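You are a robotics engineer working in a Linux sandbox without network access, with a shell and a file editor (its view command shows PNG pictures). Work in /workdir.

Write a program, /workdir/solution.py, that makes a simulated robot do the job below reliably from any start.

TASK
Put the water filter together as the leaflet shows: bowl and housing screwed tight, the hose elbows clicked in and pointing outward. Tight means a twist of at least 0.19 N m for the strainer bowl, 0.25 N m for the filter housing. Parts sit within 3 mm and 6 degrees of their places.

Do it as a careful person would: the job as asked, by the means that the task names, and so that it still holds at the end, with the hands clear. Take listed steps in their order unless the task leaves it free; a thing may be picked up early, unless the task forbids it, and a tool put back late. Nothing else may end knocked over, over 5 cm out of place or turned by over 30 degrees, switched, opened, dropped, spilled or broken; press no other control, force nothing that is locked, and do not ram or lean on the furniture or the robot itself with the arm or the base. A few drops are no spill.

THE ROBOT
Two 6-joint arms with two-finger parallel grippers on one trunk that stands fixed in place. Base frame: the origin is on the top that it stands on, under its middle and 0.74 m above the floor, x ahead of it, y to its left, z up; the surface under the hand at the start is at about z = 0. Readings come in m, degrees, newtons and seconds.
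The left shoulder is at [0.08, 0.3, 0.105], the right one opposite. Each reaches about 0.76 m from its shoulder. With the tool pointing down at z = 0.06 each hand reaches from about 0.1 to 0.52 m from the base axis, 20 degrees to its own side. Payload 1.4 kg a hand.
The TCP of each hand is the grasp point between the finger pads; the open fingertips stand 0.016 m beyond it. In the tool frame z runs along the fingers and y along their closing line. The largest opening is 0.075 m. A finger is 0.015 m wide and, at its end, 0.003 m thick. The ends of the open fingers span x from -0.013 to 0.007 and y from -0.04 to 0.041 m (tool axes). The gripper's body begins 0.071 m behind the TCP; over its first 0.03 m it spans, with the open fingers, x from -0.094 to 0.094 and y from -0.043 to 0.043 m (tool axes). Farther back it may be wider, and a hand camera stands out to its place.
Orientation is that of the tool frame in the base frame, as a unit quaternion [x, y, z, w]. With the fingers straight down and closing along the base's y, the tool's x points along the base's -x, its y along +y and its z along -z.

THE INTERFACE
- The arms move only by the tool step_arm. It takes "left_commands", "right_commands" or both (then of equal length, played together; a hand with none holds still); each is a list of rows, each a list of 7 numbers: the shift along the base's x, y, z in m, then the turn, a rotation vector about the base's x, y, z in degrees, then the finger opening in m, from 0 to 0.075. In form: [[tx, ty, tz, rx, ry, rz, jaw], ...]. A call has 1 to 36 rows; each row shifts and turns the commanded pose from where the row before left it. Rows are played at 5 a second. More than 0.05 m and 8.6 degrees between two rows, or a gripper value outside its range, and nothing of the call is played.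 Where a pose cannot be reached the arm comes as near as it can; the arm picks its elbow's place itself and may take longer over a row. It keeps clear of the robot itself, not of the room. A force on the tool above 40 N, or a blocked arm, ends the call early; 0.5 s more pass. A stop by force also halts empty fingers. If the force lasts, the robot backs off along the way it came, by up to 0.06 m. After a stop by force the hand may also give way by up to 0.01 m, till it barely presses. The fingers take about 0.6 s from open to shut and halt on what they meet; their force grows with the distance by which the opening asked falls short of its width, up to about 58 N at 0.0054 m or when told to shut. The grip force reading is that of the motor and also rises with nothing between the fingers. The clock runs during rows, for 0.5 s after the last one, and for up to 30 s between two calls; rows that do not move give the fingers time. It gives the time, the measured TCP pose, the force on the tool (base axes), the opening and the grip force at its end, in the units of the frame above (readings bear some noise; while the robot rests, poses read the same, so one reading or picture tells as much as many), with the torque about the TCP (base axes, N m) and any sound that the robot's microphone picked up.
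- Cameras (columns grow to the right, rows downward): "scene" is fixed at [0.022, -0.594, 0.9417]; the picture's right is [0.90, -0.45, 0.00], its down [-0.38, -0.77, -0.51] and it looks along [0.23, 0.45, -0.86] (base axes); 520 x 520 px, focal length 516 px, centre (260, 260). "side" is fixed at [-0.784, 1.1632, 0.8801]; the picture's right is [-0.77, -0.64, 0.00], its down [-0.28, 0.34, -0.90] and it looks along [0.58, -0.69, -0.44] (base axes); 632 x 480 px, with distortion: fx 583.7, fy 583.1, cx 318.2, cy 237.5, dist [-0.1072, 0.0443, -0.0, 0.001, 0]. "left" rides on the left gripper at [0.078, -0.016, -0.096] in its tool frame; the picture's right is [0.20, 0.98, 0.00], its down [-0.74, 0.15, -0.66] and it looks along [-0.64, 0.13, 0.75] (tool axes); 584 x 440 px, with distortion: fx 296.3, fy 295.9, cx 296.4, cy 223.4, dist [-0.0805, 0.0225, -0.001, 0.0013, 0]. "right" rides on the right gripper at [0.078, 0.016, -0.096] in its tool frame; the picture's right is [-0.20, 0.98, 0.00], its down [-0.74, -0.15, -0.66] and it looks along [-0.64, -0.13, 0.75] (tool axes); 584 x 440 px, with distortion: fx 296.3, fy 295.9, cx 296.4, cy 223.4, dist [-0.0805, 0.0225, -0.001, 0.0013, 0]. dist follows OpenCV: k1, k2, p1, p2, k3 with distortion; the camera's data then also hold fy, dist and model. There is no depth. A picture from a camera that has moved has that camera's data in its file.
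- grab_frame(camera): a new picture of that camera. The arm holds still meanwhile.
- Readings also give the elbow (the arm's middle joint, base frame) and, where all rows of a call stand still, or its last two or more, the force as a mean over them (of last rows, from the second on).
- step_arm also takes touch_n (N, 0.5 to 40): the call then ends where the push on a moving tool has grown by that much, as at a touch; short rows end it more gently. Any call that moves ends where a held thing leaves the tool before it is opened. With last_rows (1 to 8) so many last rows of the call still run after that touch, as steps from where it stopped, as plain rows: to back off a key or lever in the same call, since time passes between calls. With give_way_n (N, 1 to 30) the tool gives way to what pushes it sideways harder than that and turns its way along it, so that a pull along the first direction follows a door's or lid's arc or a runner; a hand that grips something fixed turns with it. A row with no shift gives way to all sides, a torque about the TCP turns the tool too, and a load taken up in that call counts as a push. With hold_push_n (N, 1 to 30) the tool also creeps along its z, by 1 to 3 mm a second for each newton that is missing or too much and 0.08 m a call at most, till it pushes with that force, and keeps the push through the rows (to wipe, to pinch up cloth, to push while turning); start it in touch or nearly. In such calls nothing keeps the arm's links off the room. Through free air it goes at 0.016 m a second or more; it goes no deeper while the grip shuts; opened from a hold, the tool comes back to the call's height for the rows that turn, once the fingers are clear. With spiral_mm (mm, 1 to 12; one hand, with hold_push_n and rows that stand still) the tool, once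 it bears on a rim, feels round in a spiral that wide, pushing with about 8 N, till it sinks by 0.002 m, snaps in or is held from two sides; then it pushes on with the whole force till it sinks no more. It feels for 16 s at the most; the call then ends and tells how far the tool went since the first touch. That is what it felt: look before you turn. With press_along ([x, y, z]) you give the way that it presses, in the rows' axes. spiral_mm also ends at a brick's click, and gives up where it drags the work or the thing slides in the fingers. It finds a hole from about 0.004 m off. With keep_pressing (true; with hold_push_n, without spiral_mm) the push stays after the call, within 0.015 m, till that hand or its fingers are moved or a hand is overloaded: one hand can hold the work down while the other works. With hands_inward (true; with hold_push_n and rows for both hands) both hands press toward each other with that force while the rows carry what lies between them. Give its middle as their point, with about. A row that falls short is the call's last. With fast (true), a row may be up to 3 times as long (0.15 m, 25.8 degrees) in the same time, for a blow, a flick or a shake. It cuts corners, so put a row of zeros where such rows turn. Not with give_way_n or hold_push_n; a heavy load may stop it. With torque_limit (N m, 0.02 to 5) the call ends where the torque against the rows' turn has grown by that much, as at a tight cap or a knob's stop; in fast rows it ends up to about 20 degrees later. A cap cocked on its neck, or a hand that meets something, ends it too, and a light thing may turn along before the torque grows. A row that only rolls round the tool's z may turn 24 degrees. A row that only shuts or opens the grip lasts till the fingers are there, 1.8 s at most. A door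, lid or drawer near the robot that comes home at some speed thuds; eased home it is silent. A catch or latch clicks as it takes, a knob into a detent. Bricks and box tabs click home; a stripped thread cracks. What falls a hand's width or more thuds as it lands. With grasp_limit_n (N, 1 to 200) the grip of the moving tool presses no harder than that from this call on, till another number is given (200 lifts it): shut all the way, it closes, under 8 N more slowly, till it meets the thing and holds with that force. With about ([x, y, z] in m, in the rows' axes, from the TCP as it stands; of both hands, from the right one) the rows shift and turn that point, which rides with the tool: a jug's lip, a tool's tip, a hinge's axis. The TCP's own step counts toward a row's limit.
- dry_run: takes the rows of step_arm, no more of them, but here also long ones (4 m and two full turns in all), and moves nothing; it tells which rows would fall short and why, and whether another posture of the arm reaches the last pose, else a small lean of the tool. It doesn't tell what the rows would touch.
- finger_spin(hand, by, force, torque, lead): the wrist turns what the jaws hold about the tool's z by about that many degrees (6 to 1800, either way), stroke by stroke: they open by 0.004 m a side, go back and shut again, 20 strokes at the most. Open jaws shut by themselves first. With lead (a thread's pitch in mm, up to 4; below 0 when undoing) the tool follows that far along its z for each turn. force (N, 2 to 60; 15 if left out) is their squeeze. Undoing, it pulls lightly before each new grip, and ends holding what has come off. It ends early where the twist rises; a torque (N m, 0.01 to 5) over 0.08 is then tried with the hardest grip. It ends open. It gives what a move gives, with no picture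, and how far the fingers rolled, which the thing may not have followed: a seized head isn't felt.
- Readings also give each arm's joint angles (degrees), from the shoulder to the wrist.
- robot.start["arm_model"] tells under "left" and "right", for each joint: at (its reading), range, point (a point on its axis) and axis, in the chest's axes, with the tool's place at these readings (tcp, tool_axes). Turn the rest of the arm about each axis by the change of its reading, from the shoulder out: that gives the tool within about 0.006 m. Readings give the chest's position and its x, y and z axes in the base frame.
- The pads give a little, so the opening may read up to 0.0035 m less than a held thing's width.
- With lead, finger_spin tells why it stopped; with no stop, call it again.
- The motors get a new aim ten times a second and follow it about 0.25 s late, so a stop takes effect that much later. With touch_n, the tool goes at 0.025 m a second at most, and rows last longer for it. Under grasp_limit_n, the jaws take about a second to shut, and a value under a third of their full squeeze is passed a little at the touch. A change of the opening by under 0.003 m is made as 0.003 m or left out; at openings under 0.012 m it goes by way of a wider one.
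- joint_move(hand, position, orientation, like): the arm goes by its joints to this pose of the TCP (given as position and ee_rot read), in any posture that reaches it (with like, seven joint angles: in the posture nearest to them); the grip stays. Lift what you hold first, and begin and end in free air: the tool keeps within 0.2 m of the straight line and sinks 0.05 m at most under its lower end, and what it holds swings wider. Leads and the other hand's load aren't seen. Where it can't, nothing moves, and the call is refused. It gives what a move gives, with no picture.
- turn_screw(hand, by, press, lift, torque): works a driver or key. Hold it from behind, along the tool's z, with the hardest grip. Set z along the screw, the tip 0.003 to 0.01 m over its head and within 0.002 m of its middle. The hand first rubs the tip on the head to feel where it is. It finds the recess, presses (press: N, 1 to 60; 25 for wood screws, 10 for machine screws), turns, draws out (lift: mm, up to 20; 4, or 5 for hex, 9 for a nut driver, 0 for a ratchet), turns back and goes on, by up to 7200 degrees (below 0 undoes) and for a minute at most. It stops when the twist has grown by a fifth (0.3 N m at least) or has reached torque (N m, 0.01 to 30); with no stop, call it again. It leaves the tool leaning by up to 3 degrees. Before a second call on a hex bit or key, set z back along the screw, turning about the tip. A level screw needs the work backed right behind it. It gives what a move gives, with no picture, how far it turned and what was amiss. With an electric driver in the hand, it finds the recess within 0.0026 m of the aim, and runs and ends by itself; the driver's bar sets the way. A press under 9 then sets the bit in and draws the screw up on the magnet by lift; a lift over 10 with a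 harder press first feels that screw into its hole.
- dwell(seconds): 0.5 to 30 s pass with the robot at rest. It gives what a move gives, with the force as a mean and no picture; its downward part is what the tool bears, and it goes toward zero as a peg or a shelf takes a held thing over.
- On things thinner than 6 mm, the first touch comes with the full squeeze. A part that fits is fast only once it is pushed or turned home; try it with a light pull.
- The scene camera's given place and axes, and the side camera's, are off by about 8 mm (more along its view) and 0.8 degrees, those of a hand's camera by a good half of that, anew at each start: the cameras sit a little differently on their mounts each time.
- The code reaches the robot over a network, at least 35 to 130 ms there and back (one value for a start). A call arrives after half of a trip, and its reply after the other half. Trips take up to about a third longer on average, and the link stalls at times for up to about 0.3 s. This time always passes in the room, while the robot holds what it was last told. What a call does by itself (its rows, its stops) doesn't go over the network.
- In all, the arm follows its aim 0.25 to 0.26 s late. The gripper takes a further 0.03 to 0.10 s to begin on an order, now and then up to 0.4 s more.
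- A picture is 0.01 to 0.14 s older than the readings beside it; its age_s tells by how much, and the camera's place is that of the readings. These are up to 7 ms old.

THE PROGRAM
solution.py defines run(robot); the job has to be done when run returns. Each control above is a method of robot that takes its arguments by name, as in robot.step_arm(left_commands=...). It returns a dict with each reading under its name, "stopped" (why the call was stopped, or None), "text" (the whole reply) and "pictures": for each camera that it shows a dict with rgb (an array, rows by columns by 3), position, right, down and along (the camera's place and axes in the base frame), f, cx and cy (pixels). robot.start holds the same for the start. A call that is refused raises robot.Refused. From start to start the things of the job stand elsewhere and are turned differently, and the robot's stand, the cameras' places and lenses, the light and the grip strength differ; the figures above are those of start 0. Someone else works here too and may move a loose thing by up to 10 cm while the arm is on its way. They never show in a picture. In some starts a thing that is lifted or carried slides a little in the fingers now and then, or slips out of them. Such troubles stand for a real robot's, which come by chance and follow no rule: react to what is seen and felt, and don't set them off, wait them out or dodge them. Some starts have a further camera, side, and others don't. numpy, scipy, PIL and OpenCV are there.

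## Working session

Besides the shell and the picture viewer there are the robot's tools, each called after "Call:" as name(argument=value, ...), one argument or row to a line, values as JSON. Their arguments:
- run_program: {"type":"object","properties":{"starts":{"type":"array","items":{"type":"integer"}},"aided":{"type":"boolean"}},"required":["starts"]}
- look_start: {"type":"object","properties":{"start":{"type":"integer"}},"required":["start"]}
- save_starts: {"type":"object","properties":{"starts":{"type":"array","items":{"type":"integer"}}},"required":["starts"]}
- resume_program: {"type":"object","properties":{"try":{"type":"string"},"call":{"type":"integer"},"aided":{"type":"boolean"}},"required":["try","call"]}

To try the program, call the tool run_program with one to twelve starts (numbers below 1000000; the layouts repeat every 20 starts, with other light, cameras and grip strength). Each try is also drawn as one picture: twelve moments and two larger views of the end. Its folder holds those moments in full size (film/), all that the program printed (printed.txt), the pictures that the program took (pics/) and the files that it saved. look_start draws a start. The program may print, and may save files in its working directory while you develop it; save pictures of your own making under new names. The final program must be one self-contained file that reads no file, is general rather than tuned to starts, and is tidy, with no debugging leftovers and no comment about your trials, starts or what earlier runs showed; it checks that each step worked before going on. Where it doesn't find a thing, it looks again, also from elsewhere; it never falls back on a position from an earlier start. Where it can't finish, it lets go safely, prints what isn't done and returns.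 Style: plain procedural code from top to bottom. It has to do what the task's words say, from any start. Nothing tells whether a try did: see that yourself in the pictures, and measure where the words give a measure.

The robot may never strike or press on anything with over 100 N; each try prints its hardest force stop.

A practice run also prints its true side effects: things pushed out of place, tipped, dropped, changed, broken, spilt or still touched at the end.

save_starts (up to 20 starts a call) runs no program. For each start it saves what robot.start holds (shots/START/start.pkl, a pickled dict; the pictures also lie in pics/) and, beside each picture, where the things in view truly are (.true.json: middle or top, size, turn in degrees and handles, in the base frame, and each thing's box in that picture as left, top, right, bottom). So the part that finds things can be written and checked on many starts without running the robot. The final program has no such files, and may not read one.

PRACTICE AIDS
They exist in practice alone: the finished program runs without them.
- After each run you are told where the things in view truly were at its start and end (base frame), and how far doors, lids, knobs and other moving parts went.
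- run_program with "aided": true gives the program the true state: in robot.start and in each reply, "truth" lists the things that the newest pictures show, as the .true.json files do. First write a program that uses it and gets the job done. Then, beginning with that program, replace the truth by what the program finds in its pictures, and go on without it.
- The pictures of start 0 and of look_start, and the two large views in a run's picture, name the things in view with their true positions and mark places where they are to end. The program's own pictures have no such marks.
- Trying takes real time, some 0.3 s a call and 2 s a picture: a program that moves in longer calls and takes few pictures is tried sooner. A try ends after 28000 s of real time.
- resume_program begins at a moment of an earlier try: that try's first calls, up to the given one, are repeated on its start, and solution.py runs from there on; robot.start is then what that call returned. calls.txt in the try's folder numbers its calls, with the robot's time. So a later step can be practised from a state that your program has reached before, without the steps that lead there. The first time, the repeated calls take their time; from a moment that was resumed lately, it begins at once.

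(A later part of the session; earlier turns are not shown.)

```bash
cd /workdir/dev; cat src/10_geometry.py src/15_solids.py src/20_arm.py src/35_hand.py
```

```text
# ---------------------------------------------------------------- geometry

def turned(axis, a):
    """The pose, or array of poses, turned by a about one of the axes."""
    T = np.zeros(np.shape(a) + (4, 4))
    u, v = (axis + 1) % 3, (axis + 2) % 3
    T[..., u, u] = T[..., v, v] = np.cos(a)
    T[..., v, u], T[..., u, v] = np.sin(a), -np.sin(a)
    T[..., axis, axis] = T[..., 3, 3] = 1
    return T


def rotm(v):
    return cv2.Rodrigues(np.array(v, float))[0]


def rotvec(R):
    v = 0.5 * np.array([R[2, 1] - R[1, 2], R[0, 2] - R[2, 0], R[1, 0] - R[0, 1]])
    s, c = math.sqrt(v @ v), 0.5 * (R[0, 0] + R[1, 1] + R[2, 2] - 1)
    if c < -0.99:
        return Rotation.from_matrix(R).as_rotvec()
    return v * (math.atan2(s, c) / s) if s > 1e-12 else v


def frame(R=None, p=(0, 0, 0)):
    """The pose, or array of poses, with this rotation and place."""
    R = np.eye(3) if R is None else R
    T = np.zeros(np.broadcast_shapes(R.shape[:-2], np.shape(p)[:-1]) + (4, 4))
    T[..., :3, :3], T[..., :3, 3], T[..., 3, 3] = R, p, 1
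    return T


def shift(x=0.0, y=0.0, z=0.0):
    return frame(None, (x, y, z))


def inv(T):
    return np.linalg.inv(T)


def apply(T, points):
    if T.ndim > 2:
        return np.asarray(points) @ T[..., :3, :3].swapaxes(-1, -2) + T[..., None, :3, 3]
    return np.asarray(points) @ T[:3, :3].T + T[:3, 3]


def small(x):
    """The pose of a shift x[:3] and a rotation vector x[3:]."""
    return frame(rotm(x[3:6]), x[:3])


def difference(A, B):
    """Shift and rotation vector from pose A to pose B, in A's axes."""
    D = inv(A) @ B
    return np.r_[D[:3, 3], rotvec(D[:3, :3])]


def norm(v):
    return np.linalg.norm(v, axis=-1)


def unit(v):
    v = np.asarray(v, float)
    return v / np.maximum(norm(v), 1e-12)[..., None]


def angle(u, v):
    return math.acos(np.clip(unit(u) @ unit(v), -1, 1))


def axes(z, x):
    """The rotation with this z axis whose x axis is nearest to x."""
    z = unit(z)
    y = unit(np.cross(z, x) + 1e-7 * np.cross(z, [0.8, 0.48, 0.36]))
    return np.stack(np.broadcast_arrays(np.cross(y, z), y, z), -1)


def between(A, B, k):
    """The pose a fraction k of the straight way from A to B."""
    turn = rotm(k * rotvec(B[:3, :3] @ A[:3, :3].T))
    return frame(turn @ A[:3, :3], A[:3, 3] + k * (B[:3, 3] - A[:3, 3]))


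# ---------------------------------------------------------------- solids
# A solid is (is it round?, pose, half sizes): a box, or a cylinder along its z.

def tube(radius, low, high, x=0.0, y=0.0):
    return True, shift(x, y, (low + high) / 2), np.array([radius, radius, (high - low) / 2])


def rod(start, end, radius):
    start, end = np.array(start, float), np.array(end, float)
    return True, frame(axes(end - start, UP), (start + end) / 2), np.array([radius, radius, norm(end - start) / 2])


def box(low, high):
    low, high = np.array(low, float), np.array(high, float)
    return False, frame(None, (low + high) / 2), (high - low) / 2


def placed(T, solids):
    return [(is_round, T @ pose, half) for is_round, pose, half in solids]


def hidden(points, eye, solids, pad=0.0):
    """Which points lie behind or in one of the solids, seen from the eye (or eyes)."""
    result = np.zeros(np.broadcast_shapes(np.shape(points), np.shape(eye))[:-1], bool)
    for is_round, pose, half in solids:
        back, half = inv(pose), half + pad
        p = apply(back, points)
        d = apply(back, eye) - p + 1e-12
        a, b = (-half - p) / d, (half - p) / d
        enter, leave = np.minimum(a, b), np.maximum(a, b)
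        if is_round:
            A, B = (d[..., :2] ** 2).sum(-1), (p[..., :2] * d[..., :2]).sum(-1)
            root = np.sqrt(np.maximum(B * B - A * ((p[..., :2] ** 2).sum(-1) - half[0] ** 2), 0))
            enter[..., 0], leave[..., 0] = (-B - root) / A, (-B + root) / A
        result |= np.maximum(enter.max(-1), 0) < np.minimum(leave.min(-1), 1)
    return result


def outside(points, is_round, half):
    """How far points, given in a solid's axes, are outside of it."""
    d = abs(points) - half
    d[..., 0] = np.where(is_round, np.hypot(points[..., 0], points[..., 1]) - half[..., 0], d[..., 0])
    d[..., 1] = np.where(is_round, -1, d[..., 1])
    return norm(np.maximum(d, 0)) + np.minimum(d.max(-1), 0)


def skin(solids, spacing):
    """Points all over the solids' surfaces."""
    points = []
    for is_round, pose, half in solids:
        counts = np.ceil(2 * half / spacing).astype(int) + 1 + 2 * is_round * np.array([1, 1, 0])
        grid = np.stack(np.meshgrid(*(np.linspace(-1, 1, n) for n in counts)), -1).reshape(-1, 3)
        grid = grid[abs(grid).max(1) > 0.999]
        if is_round:
            grid[:, :2] = unit(grid[:, :2]) * abs(grid[:, :2]).max(1)[:, None]
        points.append(apply(pose, grid * half))
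    return np.vstack(points)


def nearness(poses, points, solids, cap=0.04):
    """For each pose of a cloud of points, its distance from the solids, up to cap."""
    is_round, backs, halves = (np.array(x) for x in zip(*[(r, inv(pose), half) for r, pose, half in solids]))
    middle = (points.max(0) + points.min(0)) / 2
    centres = np.einsum("sij,nj->nsi", backs[:, :3], poses @ np.r_[middle, 1])
    near = np.argwhere(outside(centres, is_round, halves) - norm(points - middle).max() < cap)
    result = np.full(len(poses), cap)
    for k in range(0, len(near), 2000):
        n, s = near[k:k + 2000].T
        T = (backs[s] @ poses[n]).astype(np.float32)
        local = points.astype(np.float32) @ T[:, :3, :3].transpose(0, 2, 1) + T[:, None, :3, 3]
        np.minimum.at(result, n, outside(local, is_round[s, None], halves[s, None].astype(np.float32)).min(1))
    return result


# ---------------------------------------------------------------- the arms
# Joints: base yaw, shoulder, elbow, wrist pitch, wrist yaw, roll; all zero
# with the upper arm upright and the tool pointing down.

SIDE = {"left": 1, "right": -1}
OTHER = {"left": "right", "right": "left"}
LOW = np.radians([-140, -85, -66, -178, -75, -118])
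HIGH = np.radians([140, 115, 85, -2, 75, 118])
JOINT_AXIS = (Z, Y, Y, Y, X, Z)
LINK = np.array([[0, 0, 0], [0.02, 0, 0.105], [0, 0, 0.264], [0.245, 0, 0.06], [0, 0, -0.074], [0, 0, 0]])
FLANGE = frame(np.diag([-1.0, 1, -1]), (-0.044, 0, -0.1663))
OPEN = 0.075

# What the readings don't tell: the base's pose, the joints' zero, their sag
# under weight, their play, and the camera's place on the hand.
BASE, ZERO, SAG, PLAY, MOUNT = (slice(k, k + 6) for k in range(0, 30, 6))
ERROR_USUAL = np.r_[0, 0, -2 * MM, np.radians([0, -0.7, 0, 0, 0.4, 0, 0, 0, 0]),
                    np.radians([0, 0.03, 0.04, 0.28, 0.7, 0, -0.11, 0, 0, 0, -0.01, -0.03]), np.zeros(6)]
ERROR_SPREAD = np.r_[[2.5 * MM] * 3, np.radians([0.4, 0.6, 0.5, 1, 1, 1, 2.2, 2.5, 3]),
                     np.radians([1e-3, 0.03, 0.06, 0.2, 0.4, 1e-3, 0.04, 0.02, 0.02, 0.02, 0.04, 0.04]),
                     [4.5 * MM] * 3, [0.45 * DEG] * 3]


def base_of(hand):
    return shift(0.06, 0.3 * SIDE[hand], 0)


def links(base, q):
    """The frames of the six joints and the tool, for any array of joint angles."""
    q = np.asarray(q, float)
    T, frames = base, []
    for j, axis in enumerate(JOINT_AXIS):
        step = turned(axis, q[..., j])
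        step[..., :3, 3] = LINK[j]
        T = T @ step
        frames.append(T)
    return frames + [T @ FLANGE]


def solve_joints(base, tool):
    """Joint angles for any array of tool poses; NaN where out of reach."""
    T = inv(base) @ tool @ inv(FLANGE)
    x, y, z = T[..., 0, 3], T[..., 1, 3], T[..., 2, 3]
    yaw = np.arctan2(y, x)
    c, s = np.cos(yaw)[..., None], np.sin(yaw)[..., None]
    out, across = c * T[..., 0, :3] + s * T[..., 1, :3], c * T[..., 1, :3] - s * T[..., 0, :3]
    pitch = np.arctan2(out[..., 2], T[..., 2, 2])
    u = np.hypot(x, y) - LINK[1, 0] - LINK[4, 2] * np.sin(pitch)
    v = z - LINK[1, 2] - LINK[4, 2] * np.cos(pitch)
    upper, fore = LINK[2, 2], norm(LINK[3])
    cosine = (u * u + v * v - upper ** 2 - fore ** 2) / (2 * upper * fore)
    bend = np.arccos(np.where(abs(cosine) < 1, cosine, np.nan))
    shoulder = np.arctan2(u, v) - np.arctan2(fore * np.sin(bend), upper + fore * cosine)
    elbow = bend - math.atan2(LINK[3, 0], LINK[3, 2])
    return np.stack([yaw, shoulder, elbow, pitch - shoulder - elbow, -np.arcsin(np.clip(across[..., 2], -1, 1)),
                     np.arctan2(across[..., 0], across[..., 1])], -1)


def joint_margin(q):
    """How far the nearest joint is from its end; negative beyond it or out of reach."""
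    return np.nan_to_num(np.minimum(q - LOW, HIGH - q), nan=-1.0).min(-1)


def weight_torques(q):
    """Roughly what the arm's own weight asks of each joint, in N m."""
    upper, fore, pitch = q[..., 1], q[..., 1] + q[..., 2], q[..., 1] + q[..., 2] + q[..., 3]
    wrist = -np.sin(pitch) * (1.1 + 0.62 * np.cos(q[..., 4]))
    elbow = wrist + 5.3 * np.cos(fore) + 1.5 * np.sin(fore)
    none = np.zeros_like(pitch)
    return np.stack([none, elbow + 8.4 * np.sin(upper) - 6, elbow - 6, wrist,
                     -0.62 * np.cos(pitch) * np.sin(q[..., 4]), none], -1)


def true_links(hand, q, drift, error):
    """The true frames of an arm whose motors read q and last moved the way of drift."""
    return links(base_of(hand) @ small(error[BASE]),
                 q + error[ZERO] + error[SAG] * weight_torques(q) + error[PLAY] * drift)


def joints_for(hand, tool, drift=0.0):
    """The motor readings at which the tool truly has this pose."""
    error = arms[hand]["error"]
    q = solve_joints(base_of(hand) @ small(error[BASE]), tool) - error[ZERO]
    return q - error[SAG] * weight_torques(q) - error[PLAY] * drift


def tool_at(hand, q):
    return true_links(hand, q, 0.0, arms[hand]["error"])[-1]


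def tool_now(hand):
    arm = arms[hand]
    return true_links(hand, arm["q"], arm["drift"], arm["error"])[-1]


def load_now(hand):
    return tool_now(hand) @ arms[hand]["in hand"]


def mount_of(hand):
    return arms[hand]["mount"] @ small(arms[hand]["error"][MOUNT])


# ---------------------------------------------------------------- the robot's shape

# Sections through a finger: z, its back and front x, its inner and outer y from the pad.
FINGER = np.array([[16, -4, 5.5, 0, 2], [6, -13, 7, 0, 3.3], [-12, -30, 7.5, 0.8, 6], [-37, -53, 7.5, 1.8, 17],
                   [-50, -93, 8, 2.5, 25], [-71, -94, 8, 2.5, 26]]) * MM
GRIPPER = [box((-0.094, -0.043, -0.09), (0.008, 0.043, -0.071)), box((-0.094, -0.035, -0.104), (-0.012, 0.035, -0.09))]
LIMBS = {1: [rod((0, 0, 0), (0, 0, 0.264), 0.03), rod((0, -0.04, 0), (0, 0.04, 0), 0.036)],
         2: [rod((0.03, 0, 0.06), (0.245, 0, 0.06), 0.03), rod((0, -0.04, 0), (0, 0.04, 0), 0.036),
             rod((0, 0, 0), (0.05, 0, 0.06), 0.04)],
         3: [rod((0, -0.038, 0), (0, 0.038, 0), 0.032), rod((0.03, 0, -0.068), (0.093, 0, -0.068), 0.035)],
         4: [tube(0.031, -0.07, 0.035)]}
LIMB_POINTS = {k: skin(solids, 0.02) for k, solids in LIMBS.items()}
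UPPER_ARM_POINTS = LIMB_POINTS[1][LIMB_POINTS[1][:, 2] > 0.08]
GRIPPER_POINTS = skin(GRIPPER, 0.015)
PEDESTAL = [tube(0.045, 0, 0.085), box((-0.036, -0.1, -0.02), (0.036, 0.1, 0.012))]
MAST = [tube(0.058, 0, 0.075, 0.005), rod((0.005, 0, 0.05), (-0.17, 0, 0.62), 0.032)]


def finger_corners(side, gap):
    """The four corners of each section of one finger, in the tool's axes."""
    return np.array([[[x, side * (gap / 2 + y), z] for x in (back, front) for y in (inner, outer)]
                     for z, back, front, inner, outer in FINGER])


def finger_skin():
    """Points all over a shut finger, closest together at its tip."""
    points = []
    for z in np.array([16, 12, 6, 0, -6, -12, -20, -28, -37, -43, -50, -60, -71]) * MM:
        back, front, inner, outer = (np.interp(-z, -FINGER[:, 0], FINGER[:, k]) for k in range(1, 5))
        for x in np.linspace(back, front, int((front - back) / (0.006 if z > -0.015 else 0.011)) + 2):
            points += [[x, y, z] for y in (inner, outer)]
    return np.array(points)


FINGER_POINTS = finger_skin()


def finger_points(side, gap):
    return (FINGER_POINTS + [0, gap / 2, 0]) * [1, side, 1]


def camera_solids(hand):
    y = -0.017 * SIDE[hand]
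    return [box((0.07, y - 0.015, -0.125), (0.1, y + 0.015, -0.091)), rod((-0.015, y / 3, -0.117), (0.08, y, -0.113), 0.007)]


def hand_corners(hand, gap):
    return np.vstack([finger_corners(side, gap).reshape(-1, 3) for side in (-1, 1)] + [skin(camera_solids(hand)[:1], 1)])


def fingertip_height(hand):
    return apply(tool_now(hand), hand_corners(hand, arms[hand]["gap"]))[:, 2].min()


def hand_solids(hand, gap):
    """The gripper with its fingers and camera, roughly, in the tool's axes."""
    solids = GRIPPER + camera_solids(hand)
    for side in (-1, 1):
        corners = finger_corners(side, gap)
        solids += [box(corners[k:k + 2].min((0, 1)), corners[k:k + 2].max((0, 1))) for k in range(len(corners) - 1)]
    return solids


def limb_solids(hand):
    arm = arms[hand]
    frames = true_links(hand, arm["q"], arm["drift"], arm["error"])
    return [solid for k in LIMBS for solid in placed(frames[k], LIMBS[k])]


def arm_solids(hand):
    return limb_solids(hand) + placed(tool_now(hand), hand_solids(hand, arms[hand]["gap"]))


def fixed_solids():
    return MAST + [solid for hand in arms for solid in placed(base_of(hand), PEDESTAL)]


def hand_mask(view, margin=4):
    """The pixels that the camera's own hand covers, and the picture's rim."""
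    mask = np.zeros(view["border"].shape, np.uint8)
    back = inv(mount_of(view["hand"]))
    pieces = []
    for side in (-1, 1):
        corners = finger_corners(side, view["gap"])
        pieces += [corners[k:k + 2].reshape(-1, 3) for k in range(len(corners) - 1)]
    half = max(view["gap"] / 2 + 0.027, 0.05)
    for y in np.linspace(-half, half, 5)[:-1]:
        pieces.append(np.array([[x, y + dy, z] for x in (-0.094, 0.006) for dy in (0, half / 2) for z in (-0.069, -0.1)]))
    for piece in pieces:
        cv2.fillConvexPoly(mask, cv2.convexHull(np.rint(pixels(view, apply(back, piece))).astype(np.int32)), 1)
    return (cv2.dilate(mask, cv2.getStructuringElement(cv2.MORPH_ELLIPSE, (2 * margin + 1,) * 2)) > 0) | view["border"]
```

```bash
cd /workdir/dev; cat src/30_vision.py src/50_head.py; python3 -m pyflakes /workdir/solution.py; awk 'length>150' /workdir/solution.py | wc -l; grep -n -i "truth\|start [0-9]\|trial\|debug\|open(\|print" /workdir/solution.py
```

```text
# ---------------------------------------------------------------- pictures and edges
# An outline is an array with a row for each point on a thing's visible edges:
# place, direction of the edge, outward direction, and the mix of log colours
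# that is greater inside than outside.

GREEN, RED, BLUE = (-1, 1, 0), (1, -1, 0), (-0.7, -0.3, 1)
WHITE, GREY, WOODY = (0, 0, 1), (-1, 0, 1), (1, 0, -1)
LIGHT, DARK = (0.33, 0.33, 0.33), (-0.33, -0.33, -0.33)
LENS_LIMIT = 2.2


def pixels(view, points):
    """Where points, given in the camera's axes, fall in the picture."""
    k1, k2, p1, p2 = view["dist"][:4]
    z = np.maximum(points[..., 2], 1e-3)
    x, y = points[..., 0] / z, points[..., 1] / z
    r2 = np.minimum(x * x + y * y, LENS_LIMIT)
    k = 1 + k1 * r2 + k2 * r2 * r2
    return np.stack([view["f"] * (x * k + 2 * p1 * x * y + p2 * (r2 + 2 * x * x)) + view["cx"],
                     view["fy"] * (y * k + p1 * (r2 + 2 * y * y) + 2 * p2 * x * y) + view["cy"]], -1)


def rays(view, uv):
    """Directions, in the camera's axes, in which these pixels look."""
    K = np.array([[view["f"], 0, view["cx"]], [0, view["fy"], view["cy"]], [0, 0, 1]])
    flat = cv2.undistortPoints(np.array(uv, float).reshape(-1, 1, 2), K, view["dist"])[:, 0]
    return unit(np.c_[flat, np.ones(len(flat))])


def on_level(view, uv, height):
    """Where these pixels meet the level of that height."""
    camera = camera_of(view)
    way = rays(view, uv) @ camera[:3, :3].T
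    return camera[:3, 3] + way * ((height - camera[2, 3]) / np.minimum(way[:, 2], -0.02))[:, None]


def camera_of(view, error=None):
    hand = view["hand"]
    error = arms[hand]["error"] if error is None else error
    return true_links(hand, view["q"], view["drift"], error)[-1] @ arms[hand]["mount"] @ small(error[MOUNT])


def lookup(image, uv, beyond):
    """The image's values at these pixels."""
    u, v = np.clip(np.rint(np.moveaxis(uv, -1, 0)), -1, 1e4).astype(int)
    height, width = image.shape[:2]
    inside = (u >= 0) & (u < width) & (v >= 0) & (v < height)
    values = image[np.clip(v, 0, height - 1), np.clip(u, 0, width - 1)]
    values[~inside] = beyond
    return values


def reduced(view, factor):
    """The view with a smaller picture."""
    rgb = cv2.resize(view["rgb"], None, fx=factor, fy=factor, interpolation=cv2.INTER_AREA)
    mask = cv2.resize(view["mask"].astype(np.uint8), rgb.shape[1::-1], interpolation=cv2.INTER_NEAREST) > 0
    return dict(view, rgb=rgb, mask=mask, f=view["f"] * factor, fy=view["fy"] * factor,
                cx=(view["cx"] + 0.5) * factor - 0.5, cy=(view["cy"] + 0.5) * factor - 0.5)


def colours(view):
    """Log brightness, and log redness and blueness against the bench's wood."""
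    if "colours" not in view:
        logs = np.log(cv2.GaussianBlur(view["rgb"].astype(np.float32), (0, 0), 0.9) + 8)
        maps = np.dstack([logs[..., 1], logs[..., 0] - logs[..., 1], logs[..., 2] - logs[..., 1]])
        sample = maps[::6, ::6][~view["mask"][::6, ::6]]
        woody = (sample[:, 1] > 0) & (sample[:, 1] < 0.5) & (sample[:, 2] < -0.25) & (sample[:, 2] > -1)
        if woody.sum() > 150:
            arms[view["hand"]]["wood"] = np.median(sample[woody], 0)
        view["colours"] = maps - arms[view["hand"]].get("wood", np.array([4.9, 0.22, -0.52], np.float32))
    return np.moveaxis(view["colours"], -1, 0)


def blobs(mask, least):
    """The connected patches of a mask, as arrays of pixels, largest first."""
    count, labels, stats, _ = cv2.connectedComponentsWithStats(mask.astype(np.uint8))
    found = []
    for k in sorted(range(1, count), key=lambda k: -stats[k, 4]):
        x, y, w, h, area = stats[k]
        if area >= least:
            found.append(np.argwhere(labels[y:y + h, x:x + w] == k)[:, ::-1] + [x, y])
    return found


def edge_rows(places, along, outward, tone):
    rows = np.empty((len(places), 12))
    rows[:, 0:3], rows[:, 3:6], rows[:, 6:9], rows[:, 9:12] = places, along, outward, tone
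    return rows


def circle(x, y, z, radius, tone, count=32):
    a = np.arange(count) * 2 * math.pi / count
    out = np.c_[np.cos(a), np.sin(a), np.zeros(count)]
    return edge_rows(out * radius + [x, y, z], np.cross(UP, out), out, tone)


def segment(start, end, outward, tone, count):
    start, end = np.array(start, float), np.array(end, float)
    return edge_rows(start + (end - start) * ((np.arange(count) + 0.5) / count)[:, None], unit(end - start), outward, tone)


def facing(rows, eye):
    """Above zero where an edge's outward direction is toward the eye."""
    return (unit(eye - rows[:, :3]) * rows[:, 6:9]).sum(1)


def flanks(x, y, low, high, radius, tone, eye, count=8):
    """The two lines that bound an upright cylinder."""
    away = math.hypot(eye[0] - x, eye[1] - y)
    if away < 1.5 * radius or away < 0.15 * abs(eye[2] - high):
        return np.zeros((0, 12))
    lines = []
    for side in (-1, 1):
        a = math.atan2(eye[1] - y, eye[0] - x) + side * math.acos(radius / away)
        out = np.array([math.cos(a), math.sin(a), 0])
        lines.append(segment(out * radius + [x, y, low], out * radius + [x, y, high], out, tone, count))
    return np.vstack(lines)


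def lathe(profile, tone, eye, spacing=0.003):
    """The silhouette of a convex round thing. profile lists radius and height from its
    bottom to its top; an end is left out where the radius is given as negative."""
    profile = np.array(profile, float)
    radii, heights = abs(profile[:, 0]), profile[:, 1]
    faces = np.vstack([[0, -1], unit(np.c_[np.diff(heights), -np.diff(radii)]), [0, 1]])
    rows = []
    for k, (radius, z) in enumerate(zip(radii, heights)):
        if profile[k, 0] > 0:
            ring = circle(0, 0, z, radius, tone, int(np.clip(2 * math.pi * radius / spacing, 20, 56)))
            sight = eye - ring[:, :3]
            below, above = (ring[:, 6:9] * out + UP * up for out, up in faces[k:k + 2])
            ring[:, 6:9] = unit(below + above)
            rows.append(ring[(sight * below).sum(1) * (sight * above).sum(1) < 0])
        if k and z - heights[k - 1] > 0.006:
            rows.append(flanks(0, 0, heights[k - 1], z, (radius + radii[k - 1]) / 2, tone, eye,
                               int(np.clip((z - heights[k - 1]) / spacing, 5, 20))))
    return np.vstack(rows)


def box_outline(solid, tone, eye, spacing):
    """The silhouette of a box."""
    _, pose, half = solid
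    eye, rows, axis = apply(inv(pose), eye), [], np.eye(3)
    for k in range(3):
        for a in (axis[k - 1], -axis[k - 1]):
            for b in (axis[k - 2], -axis[k - 2]):
                middle, along = (a + b) * half, axis[k] * half * 0.94
                if ((eye - middle) @ a) * ((eye - middle) @ b) < 0 and half[k] > spacing:
                    rows.append(segment(middle - along, middle + along, unit(a + b), tone, int(2 * half[k] / spacing)))
    return moved(pose, np.vstack(rows + [np.zeros((0, 12))]))


def unhidden(rows, eye, solids):
    return rows[~hidden(rows[:, :3], eye, solids, MM)]


def moved(T, rows):
    return np.c_[apply(T, rows[:, :3]), rows[:, 3:6] @ T[:3, :3].T, rows[:, 6:9] @ T[:3, :3].T, rows[:, 9:]]


def seek_edges(rgb, uv, normal, tone, reach):
    """How far along each normal the edge lies, in pixels, and how strong it is.
    White in the shade may be darker than what is behind it."""
    steps = np.arange(-reach - 3, reach + 3.01, 0.5)
    grid = uv[:, None] + steps[None, :, None] * normal[:, None]
    beside = (normal[:, ::-1] * [0.8, -0.8])[:, None]
    profile = sum(cv2.remap(rgb, (grid + k * beside).astype(np.float32), None, cv2.INTER_LINEAR,
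                            borderMode=cv2.BORDER_REPLICATE).astype(np.float32) for k in (-1, 0, 1)) / 3
    change = np.log((profile[:, 4:-8] + 12) / (profile[:, 8:-4] + 12))
    drop = np.einsum("nsc,nc->ns", change, tone)
    drop = np.where((tone == WHITE).all(1)[:, None], np.maximum(drop, 0.45 * norm(change)), drop)
    best = np.argmax(drop * np.exp(-0.5 * (steps[6:-6] / (reach + 1)) ** 2), 1)
    row = np.arange(len(best))
    window = profile[row[:, None], best[:, None] + np.arange(1, 12)]
    inside, outside = window[:, :2].mean(1), window[:, -2:].mean(1)
    contrast = inside - outside
    share = np.einsum("nsc,nc->ns", window[:, 2:-2] - outside[:, None], contrast) / ((contrast ** 2).sum(1)[:, None] + 1e-6)
    return steps[best + 6] + 0.5 * (np.clip(share, -0.2, 1.2).sum(1) - 3.5), drop[row, best]


def project_edges(view, seen, rows):
    """The pixels of edges, their outward normals there, and how far they move along
    these as the thing shifts along its axes."""
    points = apply(seen, rows[:, :3])
    uv = pixels(view, points)
    slope = np.stack([pixels(view, points + 1e-6 * seen[:3, k]) - uv for k in range(3)], -1) / 1e-6
    normal = unit(np.einsum("nik,nk->ni", slope, rows[:, 3:6]))[:, ::-1] * [1, -1]
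    pull = np.einsum("ni,nik->nk", normal, slope)
    sign = np.where((pull * rows[:, 6:9]).sum(1) < 0, -1, 1)[:, None]
    return uv, normal * sign, pull * sign


def match_edges(view, seen, outline, reach, screens=()):
    """Compares a thing's outline with the picture. seen is its pose in the camera's
    axes, screens are solids in those axes that may hide it. Returns the edges' offsets,
    their change with the pose, their normals, whether each was found, and their tones."""
    rows = outline(inv(seen)[:3, 3])
    points = apply(seen, rows[:, :3])
    keep = (points[:, 2] > 0.03) & ~lookup(view["mask"], pixels(view, points), True)
    keep[keep] = ~hidden(points[keep], np.zeros(3), screens, MM)
    rows = rows[keep]
    uv, normal, pull = project_edges(view, seen, rows)
    offset, strength = seek_edges(view["rgb"], uv, normal, rows[:, 9:], reach) if len(rows) else (np.zeros(0),) * 2
    return offset, np.c_[pull, np.cross(rows[:, :3], pull)], normal, strength > 0.07, rows[:, 9:]


def fit_pose(pose, prior, outline, sights, reaches=(8, 5, 3, 2), tolerance=0.9):
    """Moves a thing from pose until its outline lies on the edges in all sights (view,
    camera pose, screens, how many pixels that camera may be off). prior is the information
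    matrix that ties it to where it began. Blur may widen or narrow all edges of one tone.
    Returns the pose, the edges' information, the share of edges that fit, and their number."""
    start, edge_noise, blur = pose, 0.8, 0.3
    backs = [inv(sight[1]) for sight in sights]
    screens = [in_the_way(placed(back, sight[2]), apply(back @ pose, outline(inv(back @ pose)[:3, 3])[:, :3]))
               for back, sight in zip(backs, sights)]
    slid = np.zeros((len(sights), 2))
    for reach in reaches:
        found = [match_edges(dict(view, cx=view["cx"] + du, cy=view["cy"] + dv), back @ pose, outline, reach, solids)
                 for (view, *_), (du, dv), back, solids in zip(sights, slid, backs, screens)]
        offset, slope, normal, good, tones = (np.concatenate(x) for x in zip(*found))
        which = np.repeat(np.eye(len(sights)), [len(x[0]) for x in found], 0)
        kinds = tones @ [1, 3.1, 9.7]
        slope = np.c_[slope, which * normal[:, :1], which * normal[:, 1:], kinds[:, None] == np.unique(kinds)]
        slack = np.r_[np.ones(6), [sight[3] + 1e-3 for sight in sights] * 2, [blur] * len(np.unique(kinds))]
        ties, drawn = np.diag(1 / slack ** 2), np.zeros(len(slack))
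        ties[:6, :6], drawn[:6 + slid.size] = prior, np.r_[difference(start, pose), slid.T.ravel()]
        step = 0 * drawn
        for scale in (1.0, 0.5, 0.3, 0.2, 0.2):
            width = scale * reach * tolerance + 0.1
            weight = good / (1 + ((offset - slope @ step) / width) ** 2) ** 2 / edge_noise ** 2
            info = slope.T @ (slope * weight[:, None]) + ties
            step = np.linalg.solve(info, slope.T @ (weight * offset) - ties @ drawn)
        pose, slid = pose @ small(step), slid + step[6:6 + slid.size].reshape(2, -1).T
    fits = int((good & (abs(offset - slope @ step) < tolerance)).sum())
    return pose, np.linalg.inv(np.linalg.inv(info)[:6, :6]) - prior, fits / max(len(offset), 1), fits


def in_the_way(solids, points):
    """Those of the solids, in a camera's axes, that hide or nearly hide some of the points."""
    return [solid for solid in solids if hidden(points[::3], np.zeros(3), [solid], 0.015).any()]


def spread(place, turn, pose=np.eye(4)):
    """An information matrix for a thing from standard deviations along and about the
    axes of a frame in which it has this pose."""
    R = pose[:3, :3]
    J = np.block([[R, np.cross(np.eye(3), pose[:3, 3]) @ R], [np.zeros((3, 3)), R]])
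    return J.T @ np.diag(1 / np.r_[np.broadcast_to(place, 3), np.broadcast_to(turn, 3)] ** 2) @ J


# ---------------------------------------------------------------- the filter head
# Its frame lies on the bench under its middle, with x from IN to OUT.

HEAD_TOP = 0.042
PORT = {"green elbow": -0.124, "orange elbow": 0.124}
# x, radius and top of the threaded boss; radius and top of its spigot; radius of the spigot's dark bore
SMALL_BOSS = (-0.048, 0.019, 0.054, 0.009, 0.064, 0.0056)
LARGE_BOSS = (0.045, 0.023, 0.058, 0.006, 0.068, 0.0026)
BOARD = box((-0.172, -0.06, 0), (0.172, 0.06, 0.012))
HEAD_BODY = box((-0.148, -0.036, 0), (0.148, 0.036, HEAD_TOP))
BOSSES = [solid for x, r, top, rs, tip, _ in (SMALL_BOSS, LARGE_BOSS)
          for solid in (tube(r, HEAD_TOP, top, x), tube(rs, top, tip, x))]


def head_outline(eye):
    flat, raised = [], []
    for x, tone in ((PORT["green elbow"], GREEN), (PORT["orange elbow"], RED)):
        flat += [circle(x, 0, HEAD_TOP, 0.014, tone, 40), circle(x, 0, HEAD_TOP, 0.0067, -np.array(tone), 20)]
    for x, _, top, radius, tip, bore in (SMALL_BOSS, LARGE_BOSS):
        foot = circle(x, 0, top, radius, LIGHT)
        raised += [circle(x, 0, tip, bore, DARK, 20), foot[facing(foot, eye) > 0.2],
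                   flanks(x, 0, top + 0.001, tip - 0.003, radius, WHITE, eye, 4)]
    rounding = 0.003
    for out, across, length in (((1, 0, 0), 0.148, 0.028), ((-1, 0, 0), 0.148, 0.028),
                                ((0, 1, 0), 0.036, 0.14), ((0, -1, 0), 0.036, 0.14)):
        out = np.array(out, float)
        along = np.cross(UP, out)
        far = eye @ out < across
        middle = out * (across - rounding) + UP * (HEAD_TOP - rounding if far else 0.012 + rounding)
        normal = unit(np.cross(along, eye - middle))
        normal *= np.sign(normal @ out)
        middle = middle + normal * rounding
        flat.append(segment(middle - along * length, middle + along * length, normal, GREY, int(length / 0.0045)))
    screws = np.vstack([circle(x, y, 0.012, 0.0041, GREY, 10) for x in (-0.159, 0.159) for y in (-0.048, 0.048)])
    flat = np.vstack(flat + [screws[~hidden(screws[:, :3], eye, [HEAD_BODY], 2 * MM)]])
    return np.vstack([flat[~hidden(flat[:, :3], eye, BOSSES, 2 * MM)]] + raised)


def head_marks(view):
    """What may be the head's coloured rings and white spigots: a list of each,
    with the pixel, the place along the head and the height."""
    light, red, blue = colours(view)
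    grey = (blue > 0.25) & (red < -0.05) & (light < -0.1)
    rings, spigots = [], []
    for name, mask in (("green elbow", (red < -0.55) & (blue < 0.6)), ("orange elbow", (red > 0.25) & (blue < 0.1)),
                       ("spigot", (blue > 0.2) & (red > -0.35) & (light > -0.1))):
        for patch in blobs(mask & ~view["mask"], 20)[:20]:
            rim = cv2.convexHull(patch)[:, 0].astype(float)
            middle = (rim.max(0) + rim.min(0)) / 2
            size = np.ptp(on_level(view, rim, HEAD_TOP), axis=0)[:2]
            if size.max() > 0.045 or lookup(grey, middle + 1.4 * (rim - middle), False).mean() < 0.5:
                continue
            if name == "spigot":
                spigots += [(middle, boss[0], boss[4] - 0.004) for boss in (SMALL_BOSS, LARGE_BOSS)]
            elif size.min() > 0.019:
                rings.append((middle, PORT[name], HEAD_TOP))
    return rings, spigots


def head_guesses(view):
    """The poses that pairs of marks give for the head, those from marks far apart first."""
    eye = camera_of(view)[:3, 3]
    rings, spigots = head_marks(view)
    guesses = []
    for k, (pixel, x, z) in enumerate(rings):
        for other_pixel, other_x, other_z in rings[:k] + spigots:
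            a, b = on_level(view, pixel, z)[0], on_level(view, other_pixel, other_z)[0]
            scale = abs(other_x - x) / (norm((b - a)[:2]) + 1e-6)
            if 0.8 < scale < 1.25:
                R = axes(UP, (b - a) * (other_x - x))
                guesses.append((-abs(other_x - x), frame(R, eye + scale * (a - eye) - R @ [x, 0, z])))
    return [pose for _, pose in sorted(guesses, key=lambda guess: guess[0])[:4]]


def sight_head(view, screens=(), sure=True):
    """Measures the head in a view and keeps that for the calibration. Returns the
    measured pose in the camera's axes, or None."""
    camera = camera_of(view)
    starts = [] if sure else [(pose, spread(15 * MM, 5 * DEG), (12, 9, 6, 4, 2, 2)) for pose in head_guesses(view)]
    if "head" in things:
        starts.append((things["head"], spread(4 * MM, 1.5 * DEG), (7, 4, 2, 2)))
    for start, prior, reaches in starts:
        pose, info, share, count = fit_pose(start, prior, head_outline, [(view, camera, screens, 0)], reaches)
        if share > 0.72 and count > 80:
            seen = inv(camera) @ pose
            things.setdefault("head", frame(axes(UP, pose[:3, 0]), pose[:3, 3] * [1, 1, 0]))
            job["sightings"].append(dict(hand=view["hand"], q=view["q"], drift=view["drift"], seen=seen, info=info))
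            return seen
    return None


def calibrate():
    """Fits both arms' errors and the head's place to all sightings of the head."""
    offset = {"left": 3, "right": 33}
    for _ in range(3):
        x = np.r_[0, 0, 0, arms["left"]["error"], arms["right"]["error"]]
        H = np.diag(1 / np.r_[1, 1, 1, ERROR_SPREAD, ERROR_SPREAD] ** 2)
        g = H @ (np.r_[0, 0, 0, ERROR_USUAL, ERROR_USUAL] - x)
        for s in job["sightings"]:
            def misfit(error):
                return difference(s["seen"], inv(camera_of(s, error)) @ things["head"])
            error = arms[s["hand"]]["error"]
            r = misfit(error)
            if "slope" not in s or abs(error - s["at"]).max() > DEG:
                s["at"], s["slope"] = error, np.array([misfit(error + 1e-6 * e) - r for e in np.eye(30)]).T / 1e-6
            J = np.zeros((6, 63))
            J[0, 0] = J[1, 1] = J[5, 2] = 1
            J[:, offset[s["hand"]]:offset[s["hand"]] + 30] = s["slope"]
            joints = s["slope"][:, ZERO] * 0.05 * DEG
            W = s["info"] @ np.linalg.inv(np.eye(6) + (joints @ joints.T + np.diag([0.15 * MM] * 3 + [0.04 * DEG] * 3) ** 2) @ s["info"])
            W = W / (1 + r @ W @ r / 30) if s.get("fitted") else W
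            s["fitted"] = True
            H += J.T @ W @ J
            g -= J.T @ W @ r
        step = np.linalg.solve(H, g)
        things["head"] = things["head"] @ shift(step[0], step[1]) @ turned(Z, step[2])
        for hand, arm in arms.items():
            arm["error"] = arm["error"] + step[offset[hand]:offset[hand] + 30]


0
2369:            print(f"The {hand} hand stays where it is: {trouble}")
2383:        print(f"Stopped: {trouble}. Not fitted: {', '.join(to_do)}.")
2386:        print("The filter is put together.")
python3.13: No module named pyflakes
```

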